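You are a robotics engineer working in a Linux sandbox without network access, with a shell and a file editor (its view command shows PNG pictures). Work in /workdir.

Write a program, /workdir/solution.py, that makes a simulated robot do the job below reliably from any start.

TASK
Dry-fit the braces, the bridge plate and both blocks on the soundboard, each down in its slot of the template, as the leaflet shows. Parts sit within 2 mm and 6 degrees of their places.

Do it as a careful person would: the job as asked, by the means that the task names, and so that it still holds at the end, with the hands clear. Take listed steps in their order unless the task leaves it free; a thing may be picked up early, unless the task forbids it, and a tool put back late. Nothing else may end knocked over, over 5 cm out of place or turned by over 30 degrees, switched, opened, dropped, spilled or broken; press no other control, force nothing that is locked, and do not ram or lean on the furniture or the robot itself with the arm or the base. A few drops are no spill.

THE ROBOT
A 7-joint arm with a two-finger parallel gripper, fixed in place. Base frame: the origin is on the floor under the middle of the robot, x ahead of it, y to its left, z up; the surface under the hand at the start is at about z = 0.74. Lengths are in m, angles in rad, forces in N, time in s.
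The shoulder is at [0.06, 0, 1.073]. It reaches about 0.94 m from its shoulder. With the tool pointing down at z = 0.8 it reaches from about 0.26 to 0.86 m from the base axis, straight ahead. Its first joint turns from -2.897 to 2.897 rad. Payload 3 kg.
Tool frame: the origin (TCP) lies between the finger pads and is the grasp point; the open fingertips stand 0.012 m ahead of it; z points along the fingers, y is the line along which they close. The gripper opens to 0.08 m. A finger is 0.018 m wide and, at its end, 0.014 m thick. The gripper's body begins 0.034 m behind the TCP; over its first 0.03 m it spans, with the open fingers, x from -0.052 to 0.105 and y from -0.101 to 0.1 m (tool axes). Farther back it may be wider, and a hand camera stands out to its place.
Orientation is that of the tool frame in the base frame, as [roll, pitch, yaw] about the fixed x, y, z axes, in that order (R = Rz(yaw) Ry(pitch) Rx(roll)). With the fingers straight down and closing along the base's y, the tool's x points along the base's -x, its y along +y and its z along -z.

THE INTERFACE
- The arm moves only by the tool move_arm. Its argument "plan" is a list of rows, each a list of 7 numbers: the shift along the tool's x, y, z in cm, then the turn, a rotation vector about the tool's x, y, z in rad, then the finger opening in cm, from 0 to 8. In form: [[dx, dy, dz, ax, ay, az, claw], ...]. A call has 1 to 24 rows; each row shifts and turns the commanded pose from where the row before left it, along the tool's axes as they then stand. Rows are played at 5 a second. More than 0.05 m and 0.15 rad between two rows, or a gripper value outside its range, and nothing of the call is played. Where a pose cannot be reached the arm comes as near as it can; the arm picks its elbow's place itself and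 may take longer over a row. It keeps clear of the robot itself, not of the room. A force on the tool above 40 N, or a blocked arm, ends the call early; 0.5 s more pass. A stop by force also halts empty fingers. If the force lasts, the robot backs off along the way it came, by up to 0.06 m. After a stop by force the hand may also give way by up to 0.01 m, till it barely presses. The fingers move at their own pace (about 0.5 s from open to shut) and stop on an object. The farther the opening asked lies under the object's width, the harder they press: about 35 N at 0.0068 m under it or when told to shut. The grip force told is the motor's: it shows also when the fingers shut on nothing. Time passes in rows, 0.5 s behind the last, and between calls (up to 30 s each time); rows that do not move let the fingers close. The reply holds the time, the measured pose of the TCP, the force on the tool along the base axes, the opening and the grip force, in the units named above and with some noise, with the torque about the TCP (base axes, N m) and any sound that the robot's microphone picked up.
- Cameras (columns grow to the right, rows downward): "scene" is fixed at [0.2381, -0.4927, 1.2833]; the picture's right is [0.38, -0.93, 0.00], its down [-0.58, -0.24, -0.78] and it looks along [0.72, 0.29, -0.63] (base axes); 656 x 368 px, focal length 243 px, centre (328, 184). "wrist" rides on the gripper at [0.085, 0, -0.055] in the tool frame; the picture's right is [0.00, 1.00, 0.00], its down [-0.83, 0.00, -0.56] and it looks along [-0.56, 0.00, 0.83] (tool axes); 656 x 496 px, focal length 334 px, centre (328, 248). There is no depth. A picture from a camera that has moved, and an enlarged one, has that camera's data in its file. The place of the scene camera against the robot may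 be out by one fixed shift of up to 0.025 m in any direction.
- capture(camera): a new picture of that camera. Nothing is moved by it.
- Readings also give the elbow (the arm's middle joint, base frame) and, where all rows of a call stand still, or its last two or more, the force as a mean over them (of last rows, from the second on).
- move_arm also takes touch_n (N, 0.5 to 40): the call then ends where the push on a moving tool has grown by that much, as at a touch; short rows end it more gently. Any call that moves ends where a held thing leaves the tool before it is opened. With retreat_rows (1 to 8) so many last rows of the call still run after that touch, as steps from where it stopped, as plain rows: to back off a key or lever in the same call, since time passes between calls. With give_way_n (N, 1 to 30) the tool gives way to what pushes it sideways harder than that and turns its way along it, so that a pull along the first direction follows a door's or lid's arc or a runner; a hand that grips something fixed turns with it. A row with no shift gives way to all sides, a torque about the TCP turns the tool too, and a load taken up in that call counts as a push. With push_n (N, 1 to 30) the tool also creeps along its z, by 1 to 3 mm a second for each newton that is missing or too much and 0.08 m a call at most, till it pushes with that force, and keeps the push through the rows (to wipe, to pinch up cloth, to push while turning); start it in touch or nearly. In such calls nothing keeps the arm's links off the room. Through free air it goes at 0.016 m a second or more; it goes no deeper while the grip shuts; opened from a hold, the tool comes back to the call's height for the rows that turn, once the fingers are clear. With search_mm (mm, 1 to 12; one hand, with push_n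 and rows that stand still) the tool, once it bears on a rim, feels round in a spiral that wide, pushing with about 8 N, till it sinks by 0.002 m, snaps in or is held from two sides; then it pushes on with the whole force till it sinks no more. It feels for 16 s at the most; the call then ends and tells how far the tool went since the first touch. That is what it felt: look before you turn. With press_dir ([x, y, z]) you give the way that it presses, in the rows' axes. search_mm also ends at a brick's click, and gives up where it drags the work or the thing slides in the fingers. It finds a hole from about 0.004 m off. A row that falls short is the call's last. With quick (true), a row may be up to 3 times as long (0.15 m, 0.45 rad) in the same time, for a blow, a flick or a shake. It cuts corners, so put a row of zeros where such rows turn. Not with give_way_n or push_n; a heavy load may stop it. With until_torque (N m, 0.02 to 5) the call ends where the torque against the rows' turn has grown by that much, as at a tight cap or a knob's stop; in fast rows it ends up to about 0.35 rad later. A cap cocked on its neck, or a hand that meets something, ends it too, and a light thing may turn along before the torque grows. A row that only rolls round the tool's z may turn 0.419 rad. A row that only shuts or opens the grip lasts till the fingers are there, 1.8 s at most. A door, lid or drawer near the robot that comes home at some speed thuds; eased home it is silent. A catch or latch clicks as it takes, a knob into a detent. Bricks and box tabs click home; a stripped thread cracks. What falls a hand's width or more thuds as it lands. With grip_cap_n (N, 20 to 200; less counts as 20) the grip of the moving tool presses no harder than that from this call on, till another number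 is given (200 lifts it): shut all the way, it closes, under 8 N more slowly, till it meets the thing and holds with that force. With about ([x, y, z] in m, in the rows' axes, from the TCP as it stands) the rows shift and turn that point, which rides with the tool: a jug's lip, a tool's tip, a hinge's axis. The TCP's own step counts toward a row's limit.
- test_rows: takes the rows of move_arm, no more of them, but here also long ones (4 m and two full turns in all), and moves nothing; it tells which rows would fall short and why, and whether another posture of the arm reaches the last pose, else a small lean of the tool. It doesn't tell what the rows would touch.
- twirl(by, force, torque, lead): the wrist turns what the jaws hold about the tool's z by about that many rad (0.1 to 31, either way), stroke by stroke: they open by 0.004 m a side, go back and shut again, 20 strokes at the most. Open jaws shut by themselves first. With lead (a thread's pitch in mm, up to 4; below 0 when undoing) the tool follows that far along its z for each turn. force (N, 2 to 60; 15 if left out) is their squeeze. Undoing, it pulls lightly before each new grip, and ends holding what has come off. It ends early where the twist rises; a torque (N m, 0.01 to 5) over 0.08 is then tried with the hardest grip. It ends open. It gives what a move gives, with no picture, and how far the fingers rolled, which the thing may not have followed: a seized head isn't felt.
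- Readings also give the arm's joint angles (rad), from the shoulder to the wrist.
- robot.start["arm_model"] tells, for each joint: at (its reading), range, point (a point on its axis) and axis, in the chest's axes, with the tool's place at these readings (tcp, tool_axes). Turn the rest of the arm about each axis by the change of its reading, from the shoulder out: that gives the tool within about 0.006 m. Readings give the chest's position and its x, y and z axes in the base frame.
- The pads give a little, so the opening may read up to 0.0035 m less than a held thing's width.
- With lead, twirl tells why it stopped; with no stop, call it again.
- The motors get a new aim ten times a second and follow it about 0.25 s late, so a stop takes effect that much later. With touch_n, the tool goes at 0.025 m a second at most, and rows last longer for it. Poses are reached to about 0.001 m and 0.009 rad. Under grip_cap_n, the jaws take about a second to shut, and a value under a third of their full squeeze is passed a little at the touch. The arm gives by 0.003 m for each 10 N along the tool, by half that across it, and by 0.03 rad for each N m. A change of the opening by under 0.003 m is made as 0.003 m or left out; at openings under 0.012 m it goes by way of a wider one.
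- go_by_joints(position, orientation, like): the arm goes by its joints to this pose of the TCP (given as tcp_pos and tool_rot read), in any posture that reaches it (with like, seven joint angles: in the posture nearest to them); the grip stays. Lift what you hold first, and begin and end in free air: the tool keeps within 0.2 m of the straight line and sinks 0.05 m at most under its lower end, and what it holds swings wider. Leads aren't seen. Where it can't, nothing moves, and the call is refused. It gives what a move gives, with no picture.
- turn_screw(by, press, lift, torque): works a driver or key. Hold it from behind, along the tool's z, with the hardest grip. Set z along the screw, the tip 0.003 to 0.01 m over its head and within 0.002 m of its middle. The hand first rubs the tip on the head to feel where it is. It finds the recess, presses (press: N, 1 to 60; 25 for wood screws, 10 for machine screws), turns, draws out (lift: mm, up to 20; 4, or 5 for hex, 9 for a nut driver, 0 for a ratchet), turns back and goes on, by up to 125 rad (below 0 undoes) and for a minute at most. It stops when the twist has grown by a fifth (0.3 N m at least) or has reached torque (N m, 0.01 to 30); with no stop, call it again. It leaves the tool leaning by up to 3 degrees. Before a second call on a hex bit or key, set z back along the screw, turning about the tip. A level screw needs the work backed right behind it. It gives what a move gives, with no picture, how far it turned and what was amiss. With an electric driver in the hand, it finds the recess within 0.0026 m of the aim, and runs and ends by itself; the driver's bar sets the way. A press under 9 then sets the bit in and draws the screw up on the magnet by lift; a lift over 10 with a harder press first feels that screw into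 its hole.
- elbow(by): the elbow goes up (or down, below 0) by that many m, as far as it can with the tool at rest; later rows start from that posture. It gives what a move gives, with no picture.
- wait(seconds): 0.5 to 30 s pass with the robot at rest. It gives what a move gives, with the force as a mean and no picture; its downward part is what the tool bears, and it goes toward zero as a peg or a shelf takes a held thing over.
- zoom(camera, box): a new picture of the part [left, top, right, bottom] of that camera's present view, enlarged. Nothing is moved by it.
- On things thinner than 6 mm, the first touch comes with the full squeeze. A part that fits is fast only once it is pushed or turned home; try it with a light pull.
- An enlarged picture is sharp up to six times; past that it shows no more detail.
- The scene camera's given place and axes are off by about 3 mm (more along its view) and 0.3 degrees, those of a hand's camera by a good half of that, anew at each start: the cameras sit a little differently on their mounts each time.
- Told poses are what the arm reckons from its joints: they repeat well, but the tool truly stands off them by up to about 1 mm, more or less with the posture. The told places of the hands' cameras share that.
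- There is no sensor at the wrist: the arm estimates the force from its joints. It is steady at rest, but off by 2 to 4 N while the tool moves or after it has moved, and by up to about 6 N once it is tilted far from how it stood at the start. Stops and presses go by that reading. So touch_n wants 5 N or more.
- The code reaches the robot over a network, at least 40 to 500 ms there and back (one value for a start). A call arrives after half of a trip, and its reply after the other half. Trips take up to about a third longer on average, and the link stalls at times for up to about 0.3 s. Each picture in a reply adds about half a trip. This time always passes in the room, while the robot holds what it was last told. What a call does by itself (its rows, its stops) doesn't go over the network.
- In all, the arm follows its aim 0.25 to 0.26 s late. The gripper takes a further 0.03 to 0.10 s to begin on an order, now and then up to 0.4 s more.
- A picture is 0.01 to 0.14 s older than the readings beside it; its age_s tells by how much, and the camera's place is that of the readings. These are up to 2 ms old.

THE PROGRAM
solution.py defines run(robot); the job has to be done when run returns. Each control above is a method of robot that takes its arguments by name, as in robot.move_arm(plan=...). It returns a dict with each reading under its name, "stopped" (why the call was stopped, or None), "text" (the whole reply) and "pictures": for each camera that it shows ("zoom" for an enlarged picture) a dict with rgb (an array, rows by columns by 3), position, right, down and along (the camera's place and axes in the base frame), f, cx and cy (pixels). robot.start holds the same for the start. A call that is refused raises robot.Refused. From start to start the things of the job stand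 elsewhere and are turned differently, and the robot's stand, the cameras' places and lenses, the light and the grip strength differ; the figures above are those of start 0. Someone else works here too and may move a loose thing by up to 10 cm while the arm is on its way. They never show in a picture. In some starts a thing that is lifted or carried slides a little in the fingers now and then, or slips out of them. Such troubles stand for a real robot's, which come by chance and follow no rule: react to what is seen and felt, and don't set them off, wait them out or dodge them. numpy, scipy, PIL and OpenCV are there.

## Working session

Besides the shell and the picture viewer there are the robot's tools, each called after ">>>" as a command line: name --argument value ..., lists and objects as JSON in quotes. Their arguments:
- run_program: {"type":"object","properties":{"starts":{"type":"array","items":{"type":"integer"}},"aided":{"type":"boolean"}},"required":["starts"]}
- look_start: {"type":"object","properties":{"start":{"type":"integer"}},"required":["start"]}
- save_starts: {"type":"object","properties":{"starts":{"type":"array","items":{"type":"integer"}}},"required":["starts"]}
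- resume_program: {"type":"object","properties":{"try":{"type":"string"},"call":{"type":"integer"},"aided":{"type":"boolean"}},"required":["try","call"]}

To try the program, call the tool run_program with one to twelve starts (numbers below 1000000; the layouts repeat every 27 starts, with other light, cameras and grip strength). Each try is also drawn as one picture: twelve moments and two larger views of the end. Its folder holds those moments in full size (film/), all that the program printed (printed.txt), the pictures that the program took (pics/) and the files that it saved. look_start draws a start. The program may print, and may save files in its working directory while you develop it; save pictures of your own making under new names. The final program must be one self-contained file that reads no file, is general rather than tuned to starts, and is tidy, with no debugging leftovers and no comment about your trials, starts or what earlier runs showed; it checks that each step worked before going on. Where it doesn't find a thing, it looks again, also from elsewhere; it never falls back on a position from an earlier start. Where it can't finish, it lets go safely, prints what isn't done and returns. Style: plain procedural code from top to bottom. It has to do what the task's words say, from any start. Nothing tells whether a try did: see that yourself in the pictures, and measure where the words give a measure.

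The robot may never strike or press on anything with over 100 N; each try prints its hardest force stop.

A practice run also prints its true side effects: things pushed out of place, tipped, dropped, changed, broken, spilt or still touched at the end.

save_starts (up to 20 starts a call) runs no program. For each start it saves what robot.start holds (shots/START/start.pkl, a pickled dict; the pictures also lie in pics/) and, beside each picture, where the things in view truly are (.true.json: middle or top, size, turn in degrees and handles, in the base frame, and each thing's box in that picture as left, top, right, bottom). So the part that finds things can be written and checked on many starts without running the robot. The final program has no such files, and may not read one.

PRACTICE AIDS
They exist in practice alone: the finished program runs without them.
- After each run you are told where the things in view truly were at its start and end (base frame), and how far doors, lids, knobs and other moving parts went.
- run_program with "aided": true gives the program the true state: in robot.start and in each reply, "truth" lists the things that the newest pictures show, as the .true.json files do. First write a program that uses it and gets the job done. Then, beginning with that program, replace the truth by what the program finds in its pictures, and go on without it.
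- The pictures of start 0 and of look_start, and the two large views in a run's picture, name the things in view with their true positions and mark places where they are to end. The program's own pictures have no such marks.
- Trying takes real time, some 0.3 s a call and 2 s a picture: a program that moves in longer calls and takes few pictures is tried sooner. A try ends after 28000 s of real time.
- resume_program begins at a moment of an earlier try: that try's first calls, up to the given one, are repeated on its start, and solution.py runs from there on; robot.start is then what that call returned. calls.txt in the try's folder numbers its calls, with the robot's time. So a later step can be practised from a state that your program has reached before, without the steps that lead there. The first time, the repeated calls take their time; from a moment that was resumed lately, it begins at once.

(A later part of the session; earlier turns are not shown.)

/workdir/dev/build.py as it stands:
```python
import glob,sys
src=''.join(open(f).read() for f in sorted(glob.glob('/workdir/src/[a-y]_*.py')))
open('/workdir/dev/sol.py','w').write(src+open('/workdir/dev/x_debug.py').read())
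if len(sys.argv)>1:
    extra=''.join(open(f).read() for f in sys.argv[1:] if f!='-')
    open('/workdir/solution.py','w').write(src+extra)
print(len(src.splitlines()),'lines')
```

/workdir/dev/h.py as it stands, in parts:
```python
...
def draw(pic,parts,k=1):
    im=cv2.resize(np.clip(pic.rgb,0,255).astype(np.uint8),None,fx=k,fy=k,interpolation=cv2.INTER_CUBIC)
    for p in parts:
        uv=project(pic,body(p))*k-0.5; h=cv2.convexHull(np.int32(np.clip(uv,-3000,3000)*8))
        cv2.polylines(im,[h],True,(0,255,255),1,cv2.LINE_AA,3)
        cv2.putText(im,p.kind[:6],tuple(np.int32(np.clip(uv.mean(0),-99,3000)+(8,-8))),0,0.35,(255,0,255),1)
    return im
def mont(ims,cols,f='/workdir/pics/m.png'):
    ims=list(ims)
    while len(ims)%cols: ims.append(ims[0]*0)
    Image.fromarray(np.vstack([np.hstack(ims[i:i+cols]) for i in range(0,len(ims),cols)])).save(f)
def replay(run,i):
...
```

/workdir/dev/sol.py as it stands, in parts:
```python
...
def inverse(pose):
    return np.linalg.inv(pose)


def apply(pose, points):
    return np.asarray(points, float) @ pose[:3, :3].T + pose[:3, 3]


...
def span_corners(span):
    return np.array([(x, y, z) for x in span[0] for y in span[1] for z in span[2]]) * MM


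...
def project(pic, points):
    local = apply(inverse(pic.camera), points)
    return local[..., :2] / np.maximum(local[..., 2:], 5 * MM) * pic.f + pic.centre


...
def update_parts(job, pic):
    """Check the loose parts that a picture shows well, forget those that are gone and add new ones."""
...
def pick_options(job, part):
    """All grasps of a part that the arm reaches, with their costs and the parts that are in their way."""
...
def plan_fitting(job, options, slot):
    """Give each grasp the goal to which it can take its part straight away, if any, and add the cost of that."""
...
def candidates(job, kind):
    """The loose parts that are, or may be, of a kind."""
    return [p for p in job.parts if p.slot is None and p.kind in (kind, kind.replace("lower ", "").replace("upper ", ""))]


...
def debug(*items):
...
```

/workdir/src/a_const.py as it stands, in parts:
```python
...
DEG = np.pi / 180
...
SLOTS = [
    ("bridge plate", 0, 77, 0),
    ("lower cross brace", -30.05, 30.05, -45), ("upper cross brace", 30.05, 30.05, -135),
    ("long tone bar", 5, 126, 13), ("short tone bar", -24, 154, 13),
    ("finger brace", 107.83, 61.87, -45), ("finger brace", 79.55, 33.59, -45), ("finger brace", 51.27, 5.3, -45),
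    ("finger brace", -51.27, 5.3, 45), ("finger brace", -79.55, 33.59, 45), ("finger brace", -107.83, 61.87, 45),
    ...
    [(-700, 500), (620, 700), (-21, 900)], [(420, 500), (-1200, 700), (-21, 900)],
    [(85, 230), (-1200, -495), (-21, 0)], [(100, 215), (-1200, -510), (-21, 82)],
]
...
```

>>> run_program --starts '[0]' --aided true

```text
start 0: the program ran to its end; ended at 83 s after 38 calls; force stops 1, the hardest at 40 N; side effects: none; picture: runs/014_start0/film.png
truly, at the start (base frame, m): lower cross brace middle [0.686, 0.226, 0.748], turned -2.0 degrees; upper cross brace middle [0.714, 0.257, 0.747], turned 0.0 degrees; transverse bar middle [0.781, 0.196, 0.747], turned 1.0 degrees; long tone bar middle [0.578, 0.323, 0.746], turned 7.0 degrees; short tone bar middle [0.559, 0.387, 0.746], turned -23.0 degrees; finger brace middle [0.581, -0.326, 0.746], turned -5.0 degrees; finger brace middle [0.721, -0.358, 0.746], turned -16.0 degrees; finger brace middle [0.498, -0.336, 0.746], turned -3.0 degrees; finger brace middle [0.624, -0.375, 0.746], turned 30.0 degrees; finger brace middle [0.624, -0.481, 0.746], turned -17.0 degrees; finger brace middle [0.62, -0.442, 0.746], turned -11.0 degrees; cedar brace middle [0.501, -0.427, 0.745], turned -21.0 degrees; cedar brace middle [0.535, -0.465, 0.745], turned -22.0 degrees; cedar brace middle [0.52, -0.509, 0.745], turned 7.0 degrees; cedar brace middle [0.675, -0.554, 0.745], turned 10.0 degrees; neck block middle [0.823, -0.347, 0.774], turned -93.0 degrees
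truly, at the end (base frame, m): lower cross brace middle [0.686, 0.226, 0.748], turned -2.0 degrees; upper cross brace middle [0.714, 0.257, 0.747], turned 0.0 degrees; transverse bar middle [0.781, 0.196, 0.747], turned 1.0 degrees; long tone bar middle [0.578, 0.323, 0.746], turned 7.0 degrees; short tone bar middle [0.559, 0.387, 0.746], turned -23.0 degrees; finger brace middle [0.581, -0.326, 0.746], turned -5.0 degrees; finger brace middle [0.721, -0.358, 0.746], turned -16.0 degrees; finger brace middle [0.498, -0.336, 0.746], turned -3.0 degrees; finger brace middle [0.624, -0.375, 0.746], turned 30.0 degrees; finger brace middle [0.624, -0.481, 0.746], turned -17.0 degrees; finger brace middle [0.62, -0.442, 0.746], turned -11.0 degrees; cedar brace middle [0.501, -0.427, 0.745], turned -21.0 degrees; cedar brace middle [0.535, -0.465, 0.745], turned -22.0 degrees; cedar brace middle [0.52, -0.509, 0.745], turned 7.0 degrees; cedar brace middle [0.675, -0.554, 0.745], turned 10.0 degrees; neck block middle [0.823, -0.347, 0.774], turned -93.0 degrees
pic 0 pic 1 pic 2 slot ('bridge plate', 0, 77, 0)
pic 3 pic 4 plan bridge plate [-36.0 0.0 14.4 | 0.0 150.0 0.0] 34.28 False
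pic 5 replanned
plan bridge plate [-44.9 0.0 14.1 | 0.0 156.0 0.0] 33.85 False
pic 6 plan bridge plate [-0.0 0.0 11.5 | 0.0 180.0 0.0] 0.52 True
pic 7 FAILED
pic 8
```

```bash
cd /workdir && tail -12 runs/014_start0/calls.txt; cat > dev/t1.py <<'E'
from h import *
job,pic=replay('014_start0',5)
update_parts(job,pic)
parts=candidates(job,'bridge plate')
t=time.time()
o=pick_options(job,parts[0]); plan_fitting(job,o,SLOTS[0]); print(time.time()-t)
for q in sorted(o,key=lambda q:q.cost)[:8]: debug(q.hold,q.cost,q.goal is not None,[p.kind for p in q.blockers])
for p in job.parts: debug(p.kind,p.pose)
ims=[]
for i in (4,6,7,8):
    job,pic=replay('014_start0',i); ims.append(draw(pic,job.parts))
mont(ims,2)
E
cd dev && python3 t1.py
```

```text
27 64.5 s move_arm
28 65.3 s move_arm
29 66.3 s move_arm
30 67.9 s move_arm
31 70.4 s move_arm
32 70.5 s capture
33 73.6 s move_arm
34 76.2 s move_arm
35 77.3 s move_arm
36 78.7 s move_arm
37 82.6 s move_arm
38 82.7 s capture
0.18040156364440918
[-44.9 0.0 14.1 | 0.0 156.0 0.0] 33.85 False []
[-32.7 0.0 14.4 | 0.0 150.0 0.0] 34.19 False []
[-36.0 0.0 14.4 | 0.0 150.0 0.0] 34.28 False []
[-39.3 0.0 14.4 | 0.0 150.0 0.0] 34.37 False []
[-42.7 0.0 14.4 | 0.0 150.0 0.0] 34.46 False []
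[-46.0 0.0 14.4 | 0.0 150.0 0.0] 34.54 False []
cedar brace [674.7 -555.0 740.5 | -0.0 -0.0 9.6]
cedar brace [519.1 -509.9 740.5 | -0.0 -0.0 7.3]
cedar brace [534.0 -466.0 740.5 | -0.0 0.0 158.6]
tail block [751.0 -410.2 740.6 | -0.0 0.0 154.7]
cedar brace [500.4 -427.7 740.5 | -0.0 0.0 160.0]
neck block [822.0 -346.8 740.4 | -0.0 -0.0 176.8]
bridge plate [762.9 -495.1 754.0 | 0.0 -0.0 14.1]
finger brace [622.8 -482.8 740.5 | 0.0 -0.0 163.3]
finger brace [619.1 -443.2 740.5 | -0.0 -0.0 169.5]
finger brace [623.7 -375.2 740.5 | 0.0 0.0 29.9]
finger brace [720.5 -358.1 740.5 | -0.0 -0.0 163.6]
finger brace [496.8 -337.0 740.5 | 0.0 -0.0 176.9]
finger brace [580.1 -326.2 740.5 | 0.0 0.0 175.8]
transverse bar [780.6 197.9 740.6 | -0.0 -0.0 0.7]
cross brace [685.7 227.2 740.6 | -0.0 0.0 178.2]
cross brace [713.0 258.3 740.6 | -0.0 -0.0 0.5]
long tone bar [576.7 324.6 740.5 | -0.0 0.0 6.6]
short tone bar [558.2 388.6 740.5 | 0.0 0.0 156.8]
```

View /workdir/pics/m.png

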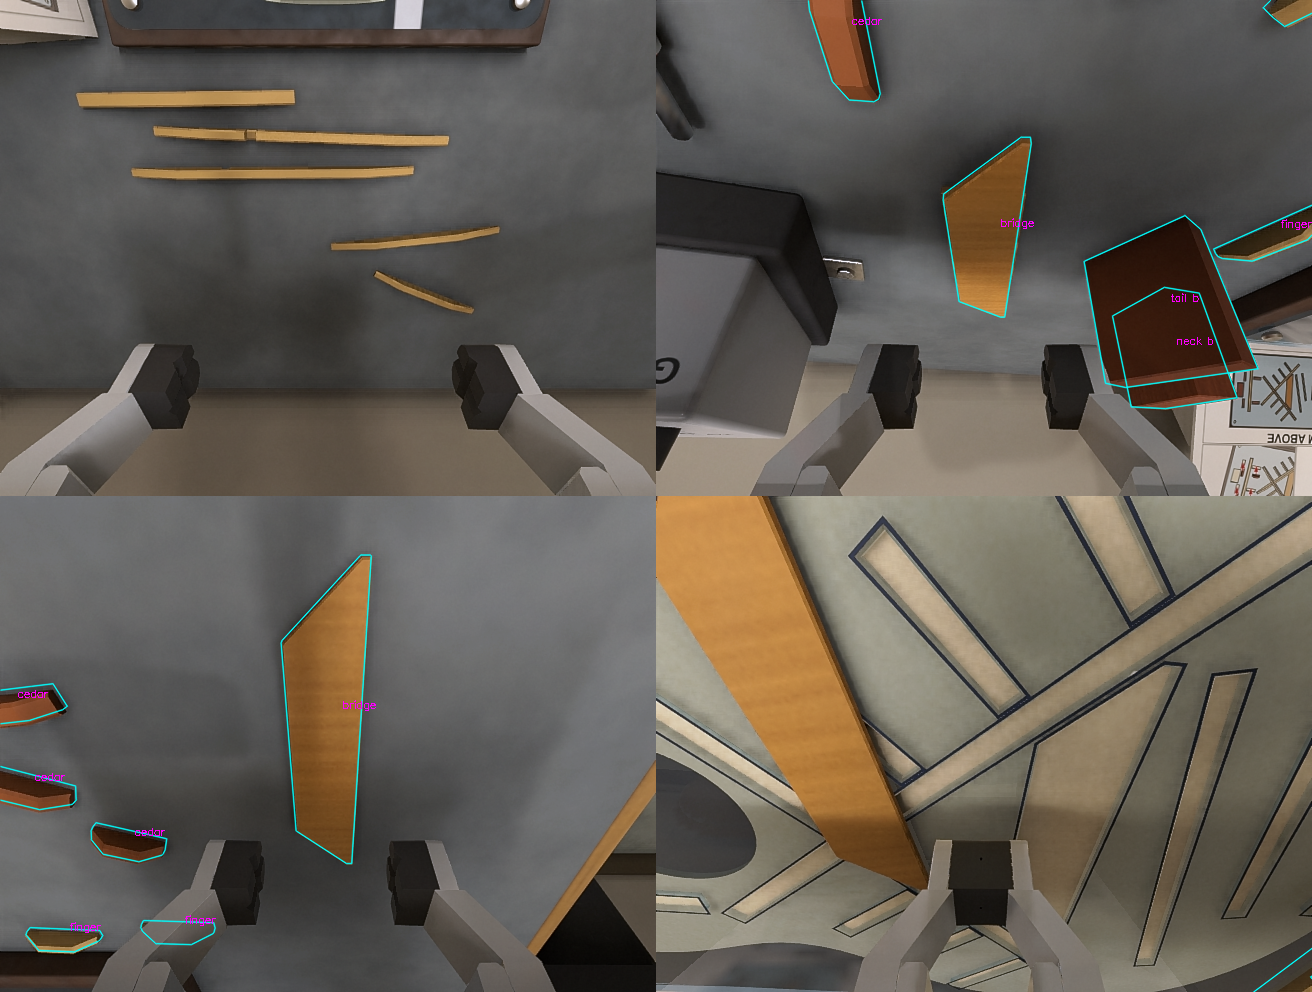

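View /workdir/runs/014_start0/film.png

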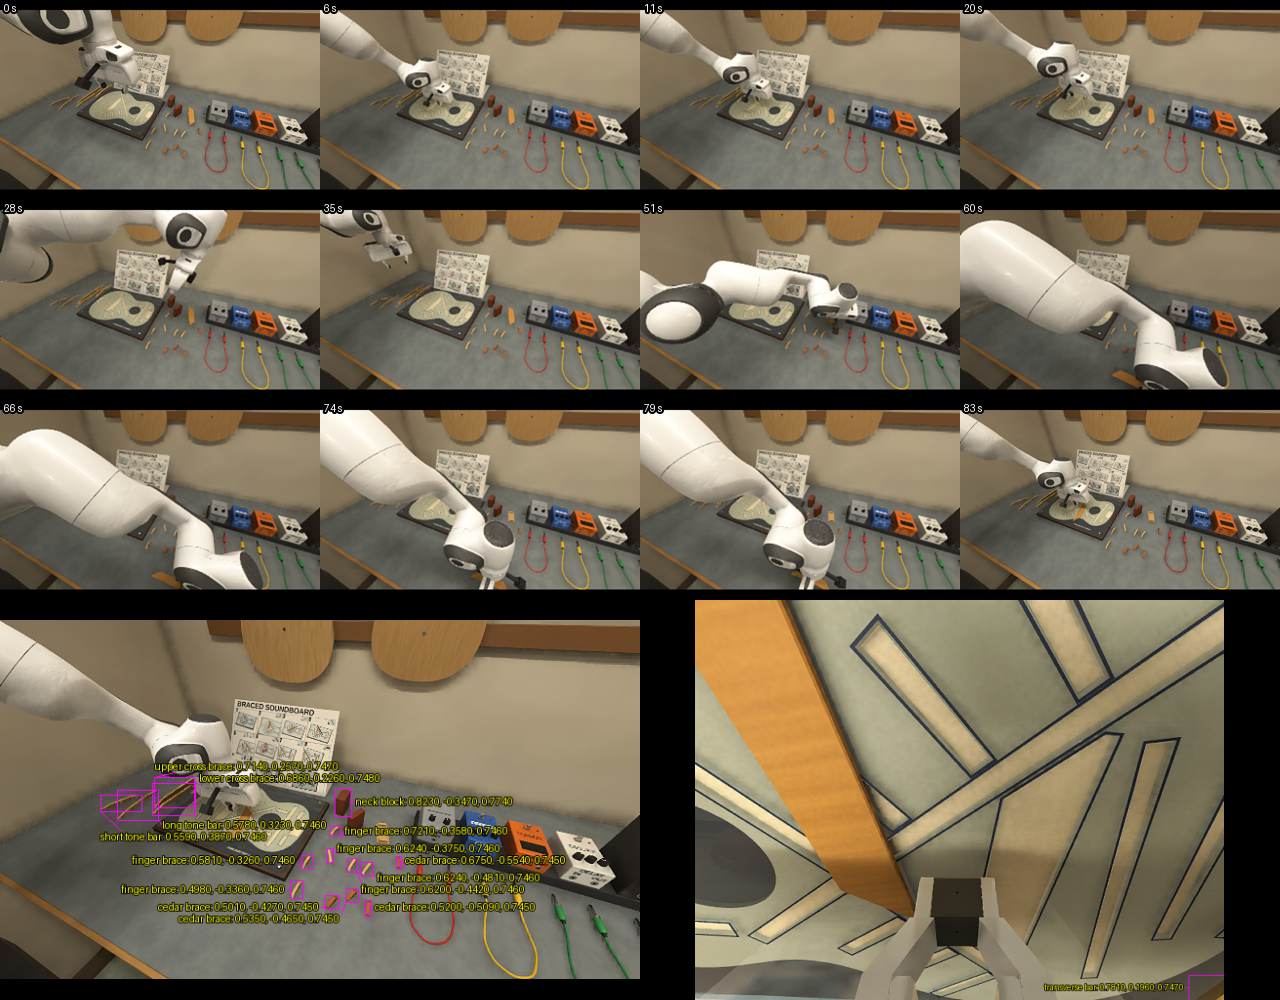

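```bash
cd /workdir && cat > dev/t1.py <<'E'
from h import *
ims=[]
def drawbox(im,pic,pose,span,k=1,c=(0,255,0)):
    P=project(pic,apply(pose,span_corners(span)))*k
    L=apply(inverse(pic.camera),apply(pose,span_corners(span)))
    for i in range(8):
        for b in (1,2,4):
            j=i^b
            if j>i and L[i,2]>0.01 and L[j,2]>0.01: cv2.line(im,tuple(np.int32(P[i])),tuple(np.int32(P[j])),c,1,cv2.LINE_AA)
for i in (3,5):
    job,pic=replay('014_start0',i); im=draw(pic,[],2)
    drawbox(im,pic,job.board,[(100,215),(-620,-510),(-21,82)],2)
    drawbox(im,pic,job.board,[(85,230),(-620,-495),(-21,0)],2,(255,0,255))
    ims.append(im); debug(job.board)
mont(ims,1)
E
cd dev && python3 t1.py
```

```text
[664.5 -84.7 761.5 | 0.0 0.0 0.2]
[664.5 -84.7 761.5 | 0.0 0.0 0.2]
```

View /workdir/pics/m.png

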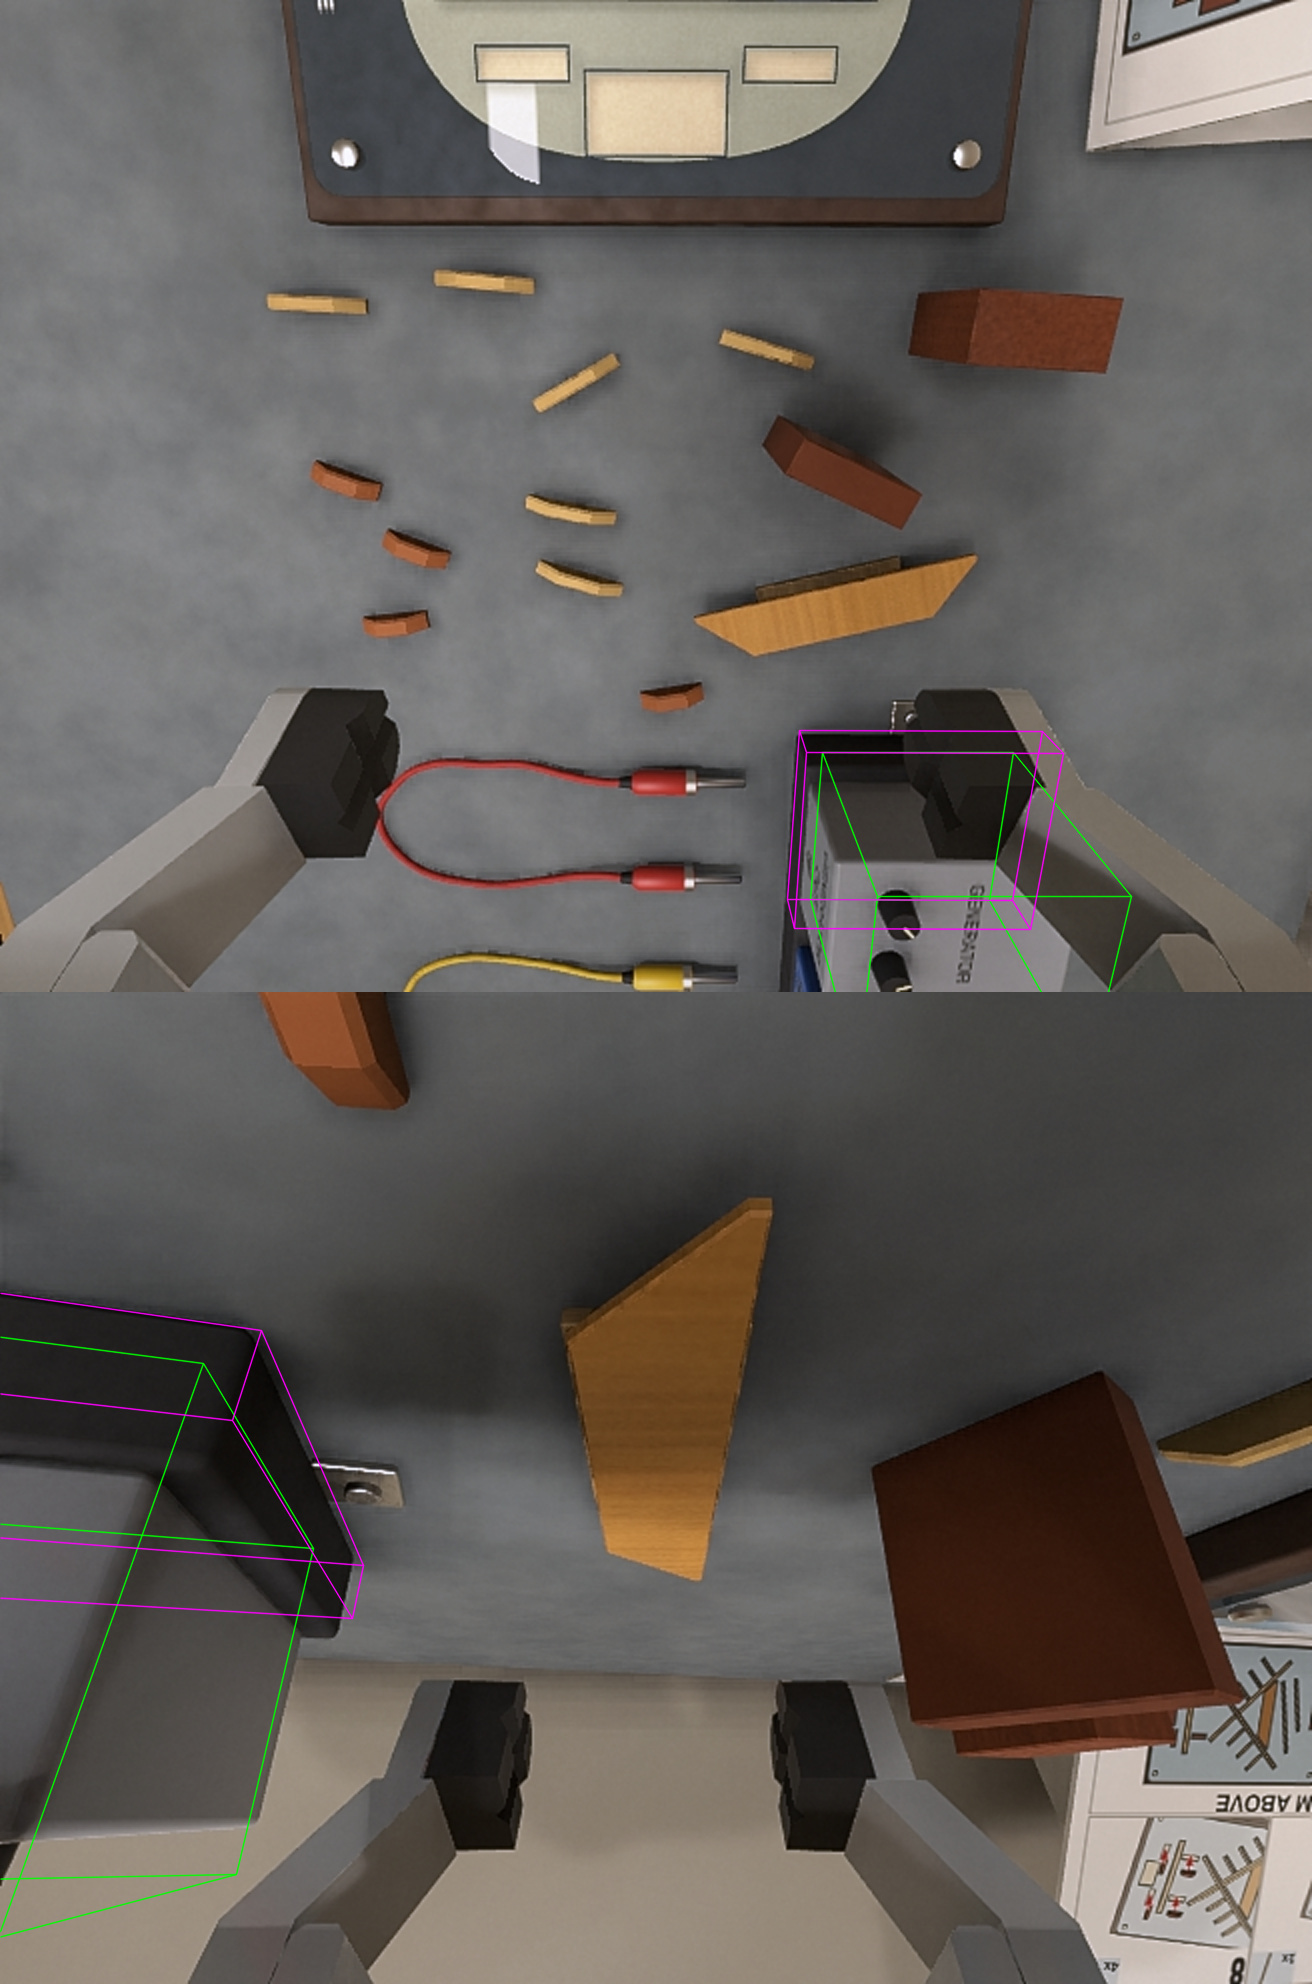

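```bash
cd /workdir && cat > dev/t1.py <<'E'
from h import *
job,p3=replay('014_start0',3); job,p5=replay('014_start0',5)
def tri(obs):
    A=np.zeros((3,3)); b=np.zeros(3); R=[]
    for p,uv in obs:
        d=p.camera[:3,:3]@np.r_[(np.array(uv)/2-p.centre)/p.f,1]; d/=np.linalg.norm(d); M=np.eye(3)-np.outer(d,d); A+=M; b+=M@p.camera[:3,3]; R.append((M,p.camera[:3,3]))
    x=np.linalg.solve(A,b); print(apply(inverse(job.board),x)*1000,[round(np.linalg.norm(M@(x-c))*1000,1) for M,c in R])
tri([(p3,(808,782)),(p5,(155,483))])
tri([(p3,(833,862)),(p5,(3,852))])
tri([(p3,(800,738)),(p5,(258,338))])
def onplane(p,uv,ax,val):
    d=p.camera[:3,:3]@np.r_[(np.array(uv)/2-p.centre)/p.f,1]; B=inverse(job.board); c=apply(B,p.camera[:3,3]); d=B[:3,:3]@d
    print((c+d*(val/1000-c[ax])/d[ax])*1000)
for uv in ((260,830),(300,640),(3,852)): onplane(p5,uv,1,-518)
for uv in ((833,862),(903,928),(897,990)): onplane(p3,uv,2,62); onplane(p3,uv,2,76)
E
cd dev && python3 t1.py
```

```text
[  83.3 -503.6   13.3] [np.float64(0.3), np.float64(0.3)]
[  82.8 -504.5   69. ] [np.float64(0.6), np.float64(0.6)]
[  85.2 -497.2  -20. ] [np.float64(1.9), np.float64(1.9)]
[ 259.8 -518.    68.5]
[ 254.  -518.     0.7]
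[ 108.6 -518.    70.1]
[  85.2 -510.5   62. ]
[  80.6 -497.    76. ]
[ 122.9 -550.4   62. ]
[ 116.3 -534.8   76. ]
[ 123.8 -590.4   62. ]
[ 117.2 -572.7   76. ]
```

```bash
cd /workdir && python3 - <<'E'
p='src/a_const.py'; s=open(p).read()
s=s.replace("[(85, 230), (-1200, -495), (-21, 0)], [(100, 215), (-1200, -510), (-21, 82)],","[(80, 230), (-1200, -494), (-21, 10)], [(81, 230), (-1200, -502), (-21, 85)],")
open(p,'w').write(s)
E
cat > dev/x_debug.py <<'E'


def debug(*items):
    out = []
    for it in items:
        if isinstance(it, np.ndarray) and it.shape == (4, 4):
            out.append("[%s | %s]" % (" ".join("%.1f" % v for v in it[:3, 3] * 1000), " ".join("%.1f" % v for v in Rotation.from_matrix(it[:3, :3]).as_rotvec() / DEG)))
        elif isinstance(it, float):
            out.append("%.2f" % it)
        else:
            out.append(str(it))
    _out(" ".join(out))


import pickle, copy, time
_snap, _log, _calls, _file = snap, [], [0], []
def _out(text):
    if _file:
        _file[0].write(text + "\n"); _file[0].flush()
    else:
        print(text)
def snap(job):
    pic = _snap(job)
    _log.append(dict(call=_calls[0], told=pic.told, tool=job.tool, opening=job.opening, mount=job.mount, white=job.white, board=job.board, riser=job.riser, grip=job.grip,
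                     parts=[{**{k: v for k, v in vars(p).items() if k != "seen"}, "held": p is job.held} for p in job.parts]))
    pickle.dump(_log, open("log.pkl", "wb"))
    _out("  pic %d" % (len(_log) - 1))
    return pic


class _Proxy:
    def __init__(self, robot):
        self._robot = robot
    def __getattr__(self, name):
        what = getattr(self._robot, name)
        if name in ("start", "Refused"):
            return what
        def call(**kw):
            r = what(**kw)
            _calls[0] += 1
            if name != "capture":
                extra = {k: v for k, v in kw.items() if k != "plan"}
                _out("    #%d t=%.1f %s %d %s -> %s op=%.1f g=%.0f F=%s %s %s" % (_calls[0], r["t"], name[:4], len(kw.get("plan", [])), extra or "", np.round(np.array(r["tcp_pos"]) * 1000, 1), r["opening"] * 1000, r["grip_force"], np.round(r["force"], 0), "STOP " + r["stopped"] if r["stopped"] else "",
                     " ".join("SOUND " + l for l in r["text"].splitlines() if "sound" in l.lower() or "heard" in l.lower())))
            return r
        return call

_run = run
def run(robot):
    _file.append(open("log.txt", "w"))
    t = time.process_time()
    _run(_Proxy(robot))
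    _out("cpu %.0f s" % (time.process_time() - t))
E
python3 dev/build.py dev/x_debug.py
```

```text
1012 lines
```

>>> run_program --starts '[0,3,5]' --aided true

```text
start 0: the program ran to its end; ended at 44 s after 19 calls; force stops 0; side effects: none; picture: runs/015_start0/film.png
truly, at the start (base frame, m): lower cross brace middle [0.686, 0.226, 0.748], turned -2.0 degrees; upper cross brace middle [0.714, 0.257, 0.747], turned 0.0 degrees; transverse bar middle [0.781, 0.196, 0.747], turned 1.0 degrees; long tone bar middle [0.578, 0.323, 0.746], turned 7.0 degrees; short tone bar middle [0.559, 0.387, 0.746], turned -23.0 degrees; finger brace middle [0.581, -0.326, 0.746], turned -5.0 degrees; finger brace middle [0.721, -0.358, 0.746], turned -16.0 degrees; finger brace middle [0.498, -0.336, 0.746], turned -3.0 degrees; finger brace middle [0.624, -0.375, 0.746], turned 30.0 degrees; finger brace middle [0.624, -0.481, 0.746], turned -17.0 degrees; finger brace middle [0.62, -0.442, 0.746], turned -11.0 degrees; cedar brace middle [0.501, -0.427, 0.745], turned -21.0 degrees; cedar brace middle [0.535, -0.465, 0.745], turned -22.0 degrees; cedar brace middle [0.52, -0.509, 0.745], turned 7.0 degrees; cedar brace middle [0.675, -0.554, 0.745], turned 10.0 degrees; neck block middle [0.823, -0.347, 0.774], turned -93.0 degrees
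truly, at the end (base frame, m): lower cross brace middle [0.686, 0.226, 0.748], turned -2.0 degrees; upper cross brace middle [0.714, 0.257, 0.747], turned 0.0 degrees; transverse bar middle [0.781, 0.196, 0.747], turned 1.0 degrees; long tone bar middle [0.578, 0.323, 0.746], turned 7.0 degrees; short tone bar middle [0.559, 0.387, 0.746], turned -23.0 degrees; finger brace middle [0.581, -0.326, 0.746], turned -5.0 degrees; finger brace middle [0.721, -0.358, 0.746], turned -16.0 degrees; finger brace middle [0.498, -0.336, 0.746], turned -3.0 degrees; finger brace middle [0.624, -0.375, 0.746], turned 30.0 degrees; finger brace middle [0.624, -0.481, 0.746], turned -17.0 degrees; finger brace middle [0.62, -0.442, 0.746], turned -11.0 degrees; cedar brace middle [0.501, -0.427, 0.745], turned -21.0 degrees; cedar brace middle [0.535, -0.465, 0.745], turned -22.0 degrees; cedar brace middle [0.52, -0.509, 0.745], turned 7.0 degrees; cedar brace middle [0.675, -0.554, 0.745], turned 10.0 degrees; neck block middle [0.823, -0.347, 0.774], turned -93.0 degrees

start 3: the program ran to its end; ended at 59 s after 19 calls; force stops 0; side effects: none; picture: runs/015_start3/film.png
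truly, at the start (base frame, m): lower cross brace middle [0.752, 0.192, 0.748], turned -13.0 degrees; upper cross brace middle [0.704, 0.254, 0.747], turned -1.0 degrees; transverse bar middle [0.731, 0.302, 0.747], turned 0.0 degrees; long tone bar middle [0.626, 0.336, 0.746], turned -1.0 degrees; short tone bar middle [0.772, 0.399, 0.746], turned 21.0 degrees; finger brace middle [0.556, -0.337, 0.746], turned -3.0 degrees; finger brace middle [0.667, -0.343, 0.746], turned -6.0 degrees; finger brace middle [0.585, -0.401, 0.746], turned -3.0 degrees; finger brace middle [0.666, -0.378, 0.746], turned 4.0 degrees; finger brace middle [0.453, -0.31, 0.746], turned 20.0 degrees; finger brace middle [0.592, -0.465, 0.746], turned 26.0 degrees; cedar brace middle [0.506, -0.373, 0.745], turned 12.0 degrees; cedar brace middle [0.675, -0.46, 0.745], turned 7.0 degrees; cedar brace middle [0.574, -0.521, 0.745], turned 17.0 degrees; cedar brace middle [0.532, -0.458, 0.745], turned -29.0 degrees; neck block middle [0.745, -0.35, 0.774], turned -113.0 degrees
truly, at the end (base frame, m): lower cross brace middle [0.752, 0.192, 0.748], turned -13.0 degrees; upper cross brace middle [0.704, 0.254, 0.747], turned -1.0 degrees; transverse bar middle [0.731, 0.302, 0.747], turned 0.0 degrees; long tone bar middle [0.626, 0.336, 0.746], turned -1.0 degrees; short tone bar middle [0.772, 0.399, 0.746], turned 21.0 degrees; finger brace middle [0.556, -0.337, 0.746], turned -3.0 degrees; finger brace middle [0.667, -0.343, 0.746], turned -6.0 degrees; finger brace middle [0.585, -0.401, 0.746], turned -3.0 degrees; finger brace middle [0.666, -0.378, 0.746], turned 4.0 degrees; finger brace middle [0.453, -0.31, 0.746], turned 20.0 degrees; finger brace middle [0.592, -0.465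, 0.746], turned 26.0 degrees; cedar brace middle [0.506, -0.373, 0.745], turned 12.0 degrees; cedar brace middle [0.675, -0.46, 0.745], turned 7.0 degrees; cedar brace middle [0.574, -0.521, 0.745], turned 17.0 degrees; cedar brace middle [0.532, -0.458, 0.745], turned -29.0 degrees; neck block middle [0.745, -0.35, 0.774], turned -113.0 degrees

start 5: the program ran to its end; ended at 182 s after 81 calls; force stops 0; side effects: br cross up is still touched; picture: runs/015_start5/film.png
truly, at the start (base frame, m): lower cross brace middle [0.635, 0.203, 0.748], turned -9.0 degrees; upper cross brace middle [0.666, 0.256, 0.747], turned -2.0 degrees; transverse bar middle [0.705, 0.295, 0.747], turned 2.0 degrees; long tone bar middle [0.691, 0.332, 0.746], turned 3.0 degrees; short tone bar middle [0.683, 0.408, 0.746], turned -30.0 degrees; finger brace middle [0.475, -0.339, 0.746], turned 0.0 degrees; finger brace middle [0.698, -0.331, 0.746], turned 16.0 degrees; finger brace middle [0.585, -0.388, 0.746], turned 10.0 degrees; finger brace middle [0.578, -0.343, 0.746], turned -25.0 degrees; finger brace middle [0.532, -0.426, 0.746], turned -32.0 degrees; finger brace middle [0.664, -0.394, 0.746], turned 0.0 degrees; cedar brace middle [0.508, -0.367, 0.745], turned -11.0 degrees; cedar brace middle [0.607, -0.454, 0.745], turned 7.0 degrees; cedar brace middle [0.472, -0.494, 0.745], turned -10.0 degrees; cedar brace middle [0.605, -0.542, 0.745], turned -21.0 degrees; neck block middle [0.773, -0.336, 0.774], turned -97.0 degrees
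truly, at the end (base frame, m): lower cross brace middle [0.636, -0.055, 0.77], turned -45.0 degrees; upper cross brace middle [0.666, 0.256, 0.747], turned -2.0 degrees; transverse bar middle [0.705, 0.295, 0.747], turned 2.0 degrees; long tone bar middle [0.691, 0.332, 0.746], turned 3.0 degrees; finger brace middle [0.475, -0.339, 0.746], turned 0.0 degrees; finger brace middle [0.698, -0.331, 0.746], turned 16.0 degrees; finger brace middle [0.585, -0.388, 0.746], turned 10.0 degrees; finger brace middle [0.578, -0.343, 0.746], turned -25.0 degrees; finger brace middle [0.532, -0.426, 0.746], turned -32.0 degrees; finger brace middle [0.664, -0.394, 0.746], turned 0.0 degrees; cedar brace middle [0.508, -0.367, 0.745], turned -11.0 degrees; cedar brace middle [0.607, -0.454, 0.745], turned 7.0 degrees; cedar brace middle [0.472, -0.494, 0.745], turned -10.0 degrees; cedar brace middle [0.605, -0.542, 0.745], turned -21.0 degrees; neck block middle [0.773, -0.336, 0.774], turned -97.0 degrees; tail block middle [0.397, 0.356, 0.774], turned -90.0 degrees
```

```bash
cd /workdir && tail -5 runs/015_start3/log.txt; sed -n '15,200p' runs/015_start5/log.txt | cut -c1-190
```

```text
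FAILED
  pic 5
    #18 t=58.9 move 16  -> [661.  -84.8 971.6] op=80.0 g=0 F=[1. 1. 2.]  
  pic 6
cpu 22 s
    #14 t=37.9 move 24  -> [ 665.7  189.7 1007.5] op=80.0 g=0 F=[-1. -3. -0.]  
    #15 t=39.6 move 4  -> [666.1 267.3 980.6] op=80.0 g=0 F=[-0. -1. -1.]  
  pic 4
plan tail block [-10.0 0.0 52.0 | 0.0 180.0 0.0] 0.69 False
    #17 t=48.1 move 24  -> [ 724.1 -395.2  880.4] op=25.6 g=0 F=[-0. -0. -1.]  
    #18 t=49.1 move 1  -> [ 723.7 -395.6  846.9] op=25.6 g=0 F=[-1. -1. -2.]  
  pic 5
    #20 t=52.5 move 4 {'touch_n': 8} -> [ 734.6 -394.8  812. ] op=25.6 g=0 F=[ 0. -2. -0.]  
    #21 t=55.2 move 10 {'touch_n': 8} -> [ 734.7 -394.6  791.7] op=25.6 g=0 F=[-2. -1.  1.]  
    #22 t=56.3 move 1  -> [ 734.8 -394.6  791.9] op=17.6 g=31 F=[-2. -1.  1.]  
    #23 t=58.0 move 4  -> [ 734.7 -394.   816.2] op=17.6 g=31 F=[-0. -2. -1.]  
    #24 t=65.8 move 24  -> [439.1 263.1 894.2] op=17.6 g=31 F=[-0. -2. -2.]  
    #25 t=67.7 move 6  -> [398.  356.6 804.5] op=17.6 g=31 F=[-1. -2. -0.]  
    #26 t=71.8 move 23 {'touch_n': 6} -> [397.7 356.4 791.6] op=17.6 g=31 F=[-2. -2. -0.] STOP stopped in row 17: the force on the tool changed by as much as was asked; the commanded pose no
    #27 t=72.7 move 1  -> [397.7 356.5 791.6] op=17.6 g=31 F=[-2. -2. -1.]  
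    #28 t=73.8 move 1  -> [397.7 356.5 791.6] op=23.6 g=0 F=[-2. -2. -2.]  
    #29 t=75.5 move 5  -> [398.  356.5 837.3] op=23.6 g=0 F=[-0. -2. -1.]  
plan bridge plate [-20.0 0.0 13.5 | 0.0 164.0 0.0] 32.30 False
    #30 t=81.5 move 24  -> [ 704.9 -370.7  837.4] op=37.6 g=0 F=[-1.  0. -2.]  
    #31 t=83.2 move 4  -> [ 745.1 -464.6  822.5] op=37.6 g=0 F=[-1. -0. -2.]  
  pic 6
    #33 t=86.4 move 4 {'touch_n': 8} -> [ 746.5 -464.3  786.5] op=37.6 g=0 F=[-0.  0. -1.]  
    #34 t=89.1 move 10 {'touch_n': 8} -> [ 746.1 -464.3  767.4] op=37.6 g=0 F=[ 1. -1. -1.]  
    #35 t=90.0 move 1  -> [ 746.1 -464.2  767.5] op=28.8 g=31 F=[ 0. -1. -1.]  
    #36 t=91.5 move 4  -> [ 746.5 -464.   792.1] op=28.8 g=31 F=[-1. -1. -2.]  
    #37 t=96.9 move 16  -> [ 392.8 -506.1  769.5] op=28.8 g=31 F=[-0. -2. -1.]  
    #38 t=100.9 move 23 {'touch_n': 6} -> [ 393.7 -506.1  754.5] op=28.8 g=30 F=[ 0. -1. -1.] STOP stopped in row 17: the force on the tool changed by as much as was asked; the commanded pos
    #39 t=101.8 move 1  -> [ 393.7 -506.1  754.5] op=28.8 g=31 F=[ 0. -1. -1.]  
    #40 t=103.0 move 1  -> [ 393.7 -506.1  754.5] op=36.0 g=0 F=[ 0. -1. -1.]  
    #41 t=104.7 move 5  -> [ 393.3 -505.7  800.1] op=36.0 g=0 F=[-0. -1. -1.]  
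plan bridge plate [-0.0 0.0 11.5 | 0.0 180.0 0.0] 0.52 True
    #42 t=107.3 move 6  -> [ 393.1 -484.1  806.9] op=38.8 g=0 F=[ 0. -2. -1.]  
  pic 7
    #44 t=110.8 move 4 {'touch_n': 8} -> [ 393.1 -483.5  771.7] op=38.8 g=0 F=[ 0. -1.  0.]  
    #45 t=113.5 move 10 {'touch_n': 8} -> [ 393.3 -483.4  752.5] op=38.8 g=0 F=[-0. -1.  0.]  
    #46 t=114.9 move 1  -> [ 393.3 -483.4  752.5] op=28.8 g=31 F=[-0. -2.  0.]  
    #47 t=116.4 move 4  -> [ 393.1 -483.6  776.9] op=28.8 g=31 F=[-1. -1. -2.]  
    #48 t=120.9 move 18  -> [665.8  -7.4 792.2] op=28.8 g=31 F=[-1. -2. -2.]  
  pic 8
held [-0.5 0.3 -0.3 | 0.0 0.1 -0.1] 1.00
board [-0.3 -0.2 -0.1 | 0.0 -0.1 0.0] 417
    #50 t=122.4 move 2  -> [665.6  -8.6 789.3] op=28.8 g=31 F=[-0. -1. -1.]  
    #51 t=126.7 move 20 {'touch_n': 8} -> [666.4  -7.8 776.5] op=28.8 g=32 F=[ 0. -1. -1.] STOP stopped in row 18: the force on the tool changed by as much as was asked; the commanded pose n
down [0.9 0.2 3.1 | 0.2 0.1 -0.0] 3.14
    #52 t=127.6 move 1  -> [666.4  -7.8 776.5] op=28.8 g=31 F=[ 0. -1. -1.]  
    #53 t=129.0 move 1  -> [666.4  -7.8 776.6] op=35.6 g=0 F=[ 0. -1. -1.]  
    #54 t=130.7 move 5  -> [665.5  -8.3 822.1] op=36.0 g=0 F=[-1. -2. -1.]  
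    #55 t=131.8 move 1  -> [665.7  -8.2 822.1] op=70.0 g=0 F=[-1. -2. -1.]  
  pic 9
board [-0.3 0.1 -0.0 | 0.0 -0.0 -0.0] 567
seated [-0.2 0.0 0.2 | -0.0 0.1 -0.2] 0.45 1.00 1.00
slot ('lower cross brace', -30.05, 30.05, -45)
    #57 t=136.2 move 15  -> [628.9 164.4 866.9] op=80.0 g=0 F=[-0. -1. -1.]  
  pic 10
plan lower cross brace [-96.0 0.0 16.8 | 0.0 180.0 0.0] 1.72 True
    #59 t=142.1 move 17  -> [539.8 218.6 812.8] op=16.0 g=0 F=[-1. -1.  0.]  
  pic 11
    #61 t=145.5 move 4 {'touch_n': 8} -> [540.4 218.2 778. ] op=16.0 g=0 F=[ 0. -2.  1.]  
    #62 t=148.2 move 10 {'touch_n': 8} -> [540.7 217.9 758.1] op=16.0 g=0 F=[-0. -2.  1.]  
    #63 t=149.3 move 1  -> [540.7 218.  758.1] op=7.2 g=31 F=[-0. -2.  1.]  
    #64 t=150.8 move 4  -> [541.  217.8 782.1] op=7.2 g=31 F=[ 0. -1. -1.]  
    #65 t=153.1 move 8  -> [566.9  13.8 797.5] op=7.2 g=31 F=[-1.  0.  1.]  
  pic 12
held [-1.5 0.0 0.5 | -0.0 0.2 0.3] 0.99
board [-0.5 -0.3 0.2 | -0.0 -0.1 0.0] 302
    #67 t=154.9 move 3  -> [567.3  12.8 794.4] op=7.2 g=31 F=[ 1. -1.  0.]  
    #68 t=159.2 move 20 {'touch_n': 8} -> [568.2  13.1 780.3] op=7.2 g=31 F=[-2. -0.  1.] STOP stopped in row 18: the force on the tool changed by as much as was asked; the commanded pose no
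down [-0.1 0.2 2.6 | -0.2 -0.2 -0.2] 2.23
    #69 t=160.7 move 4  -> [568.1  12.5 796.6] op=7.2 g=31 F=[-1. -1. -1.]  
  pic 13
held [-0.6 -0.0 0.5 | 0.0 0.2 -0.5] 0.99
board [-0.5 -0.2 0.0 | -0.0 -0.1 -0.0] 298
    #71 t=162.4 move 3  -> [567.5  11.4 793. ] op=7.2 g=31 F=[-0. -0. -0.]  
    #72 t=166.8 move 20 {'touch_n': 8} -> [568.1  11.9 779.1] op=7.2 g=31 F=[ 0. -1.  1.] STOP stopped in row 19: the force on the tool changed by as much as was asked; the commanded pose no
down [0.2 0.2 2.3 | -0.2 -0.2 0.0] 2.02
    #73 t=168.3 move 4  -> [568.   11.2 796. ] op=7.2 g=31 F=[-1. -1. -1.]  
  pic 14
held [0.4 -0.8 -0.4 | 0.0 -0.1 -0.1] 1.00
board [-0.5 -0.5 0.0 | -0.0 -0.1 -0.0] 297
    #75 t=169.8 move 2  -> [568.   11.9 793.3] op=7.2 g=31 F=[-1. -2. -0.]  
    #76 t=174.1 move 20 {'touch_n': 8} -> [567.7  12.3 779.2] op=7.2 g=31 F=[-1. -1.  1.] STOP stopped in row 18: the force on the tool changed by as much as was asked; the commanded pose no
down [-0.2 0.0 1.5 | -0.0 0.1 0.2] 1.60
    #77 t=175.7 move 4  -> [568.5  13.  796.2] op=7.2 g=31 F=[-1. -1. -1.]  
  pic 15
held [-0.2 0.3 0.2 | 0.0 0.1 -0.1] 1.00
board [-0.3 -0.1 -0.0 | -0.0 -0.0 0.0] 297
    #79 t=177.3 move 3  -> [568.3  11.6 792.9] op=7.2 g=32 F=[-0. -2.  0.]  
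    #80 t=181.7 move 20 {'touch_n': 8} -> [568.   12.3 778.9] op=7.2 g=31 F=[-0. -1.  0.] STOP stopped in row 18: the force on the tool changed by as much as was asked; the commanded pose no
down [-0.1 0.3 1.6 | -0.0 0.0 0.1] 1.68
FAILED
  pic 16
cpu 17 s
```

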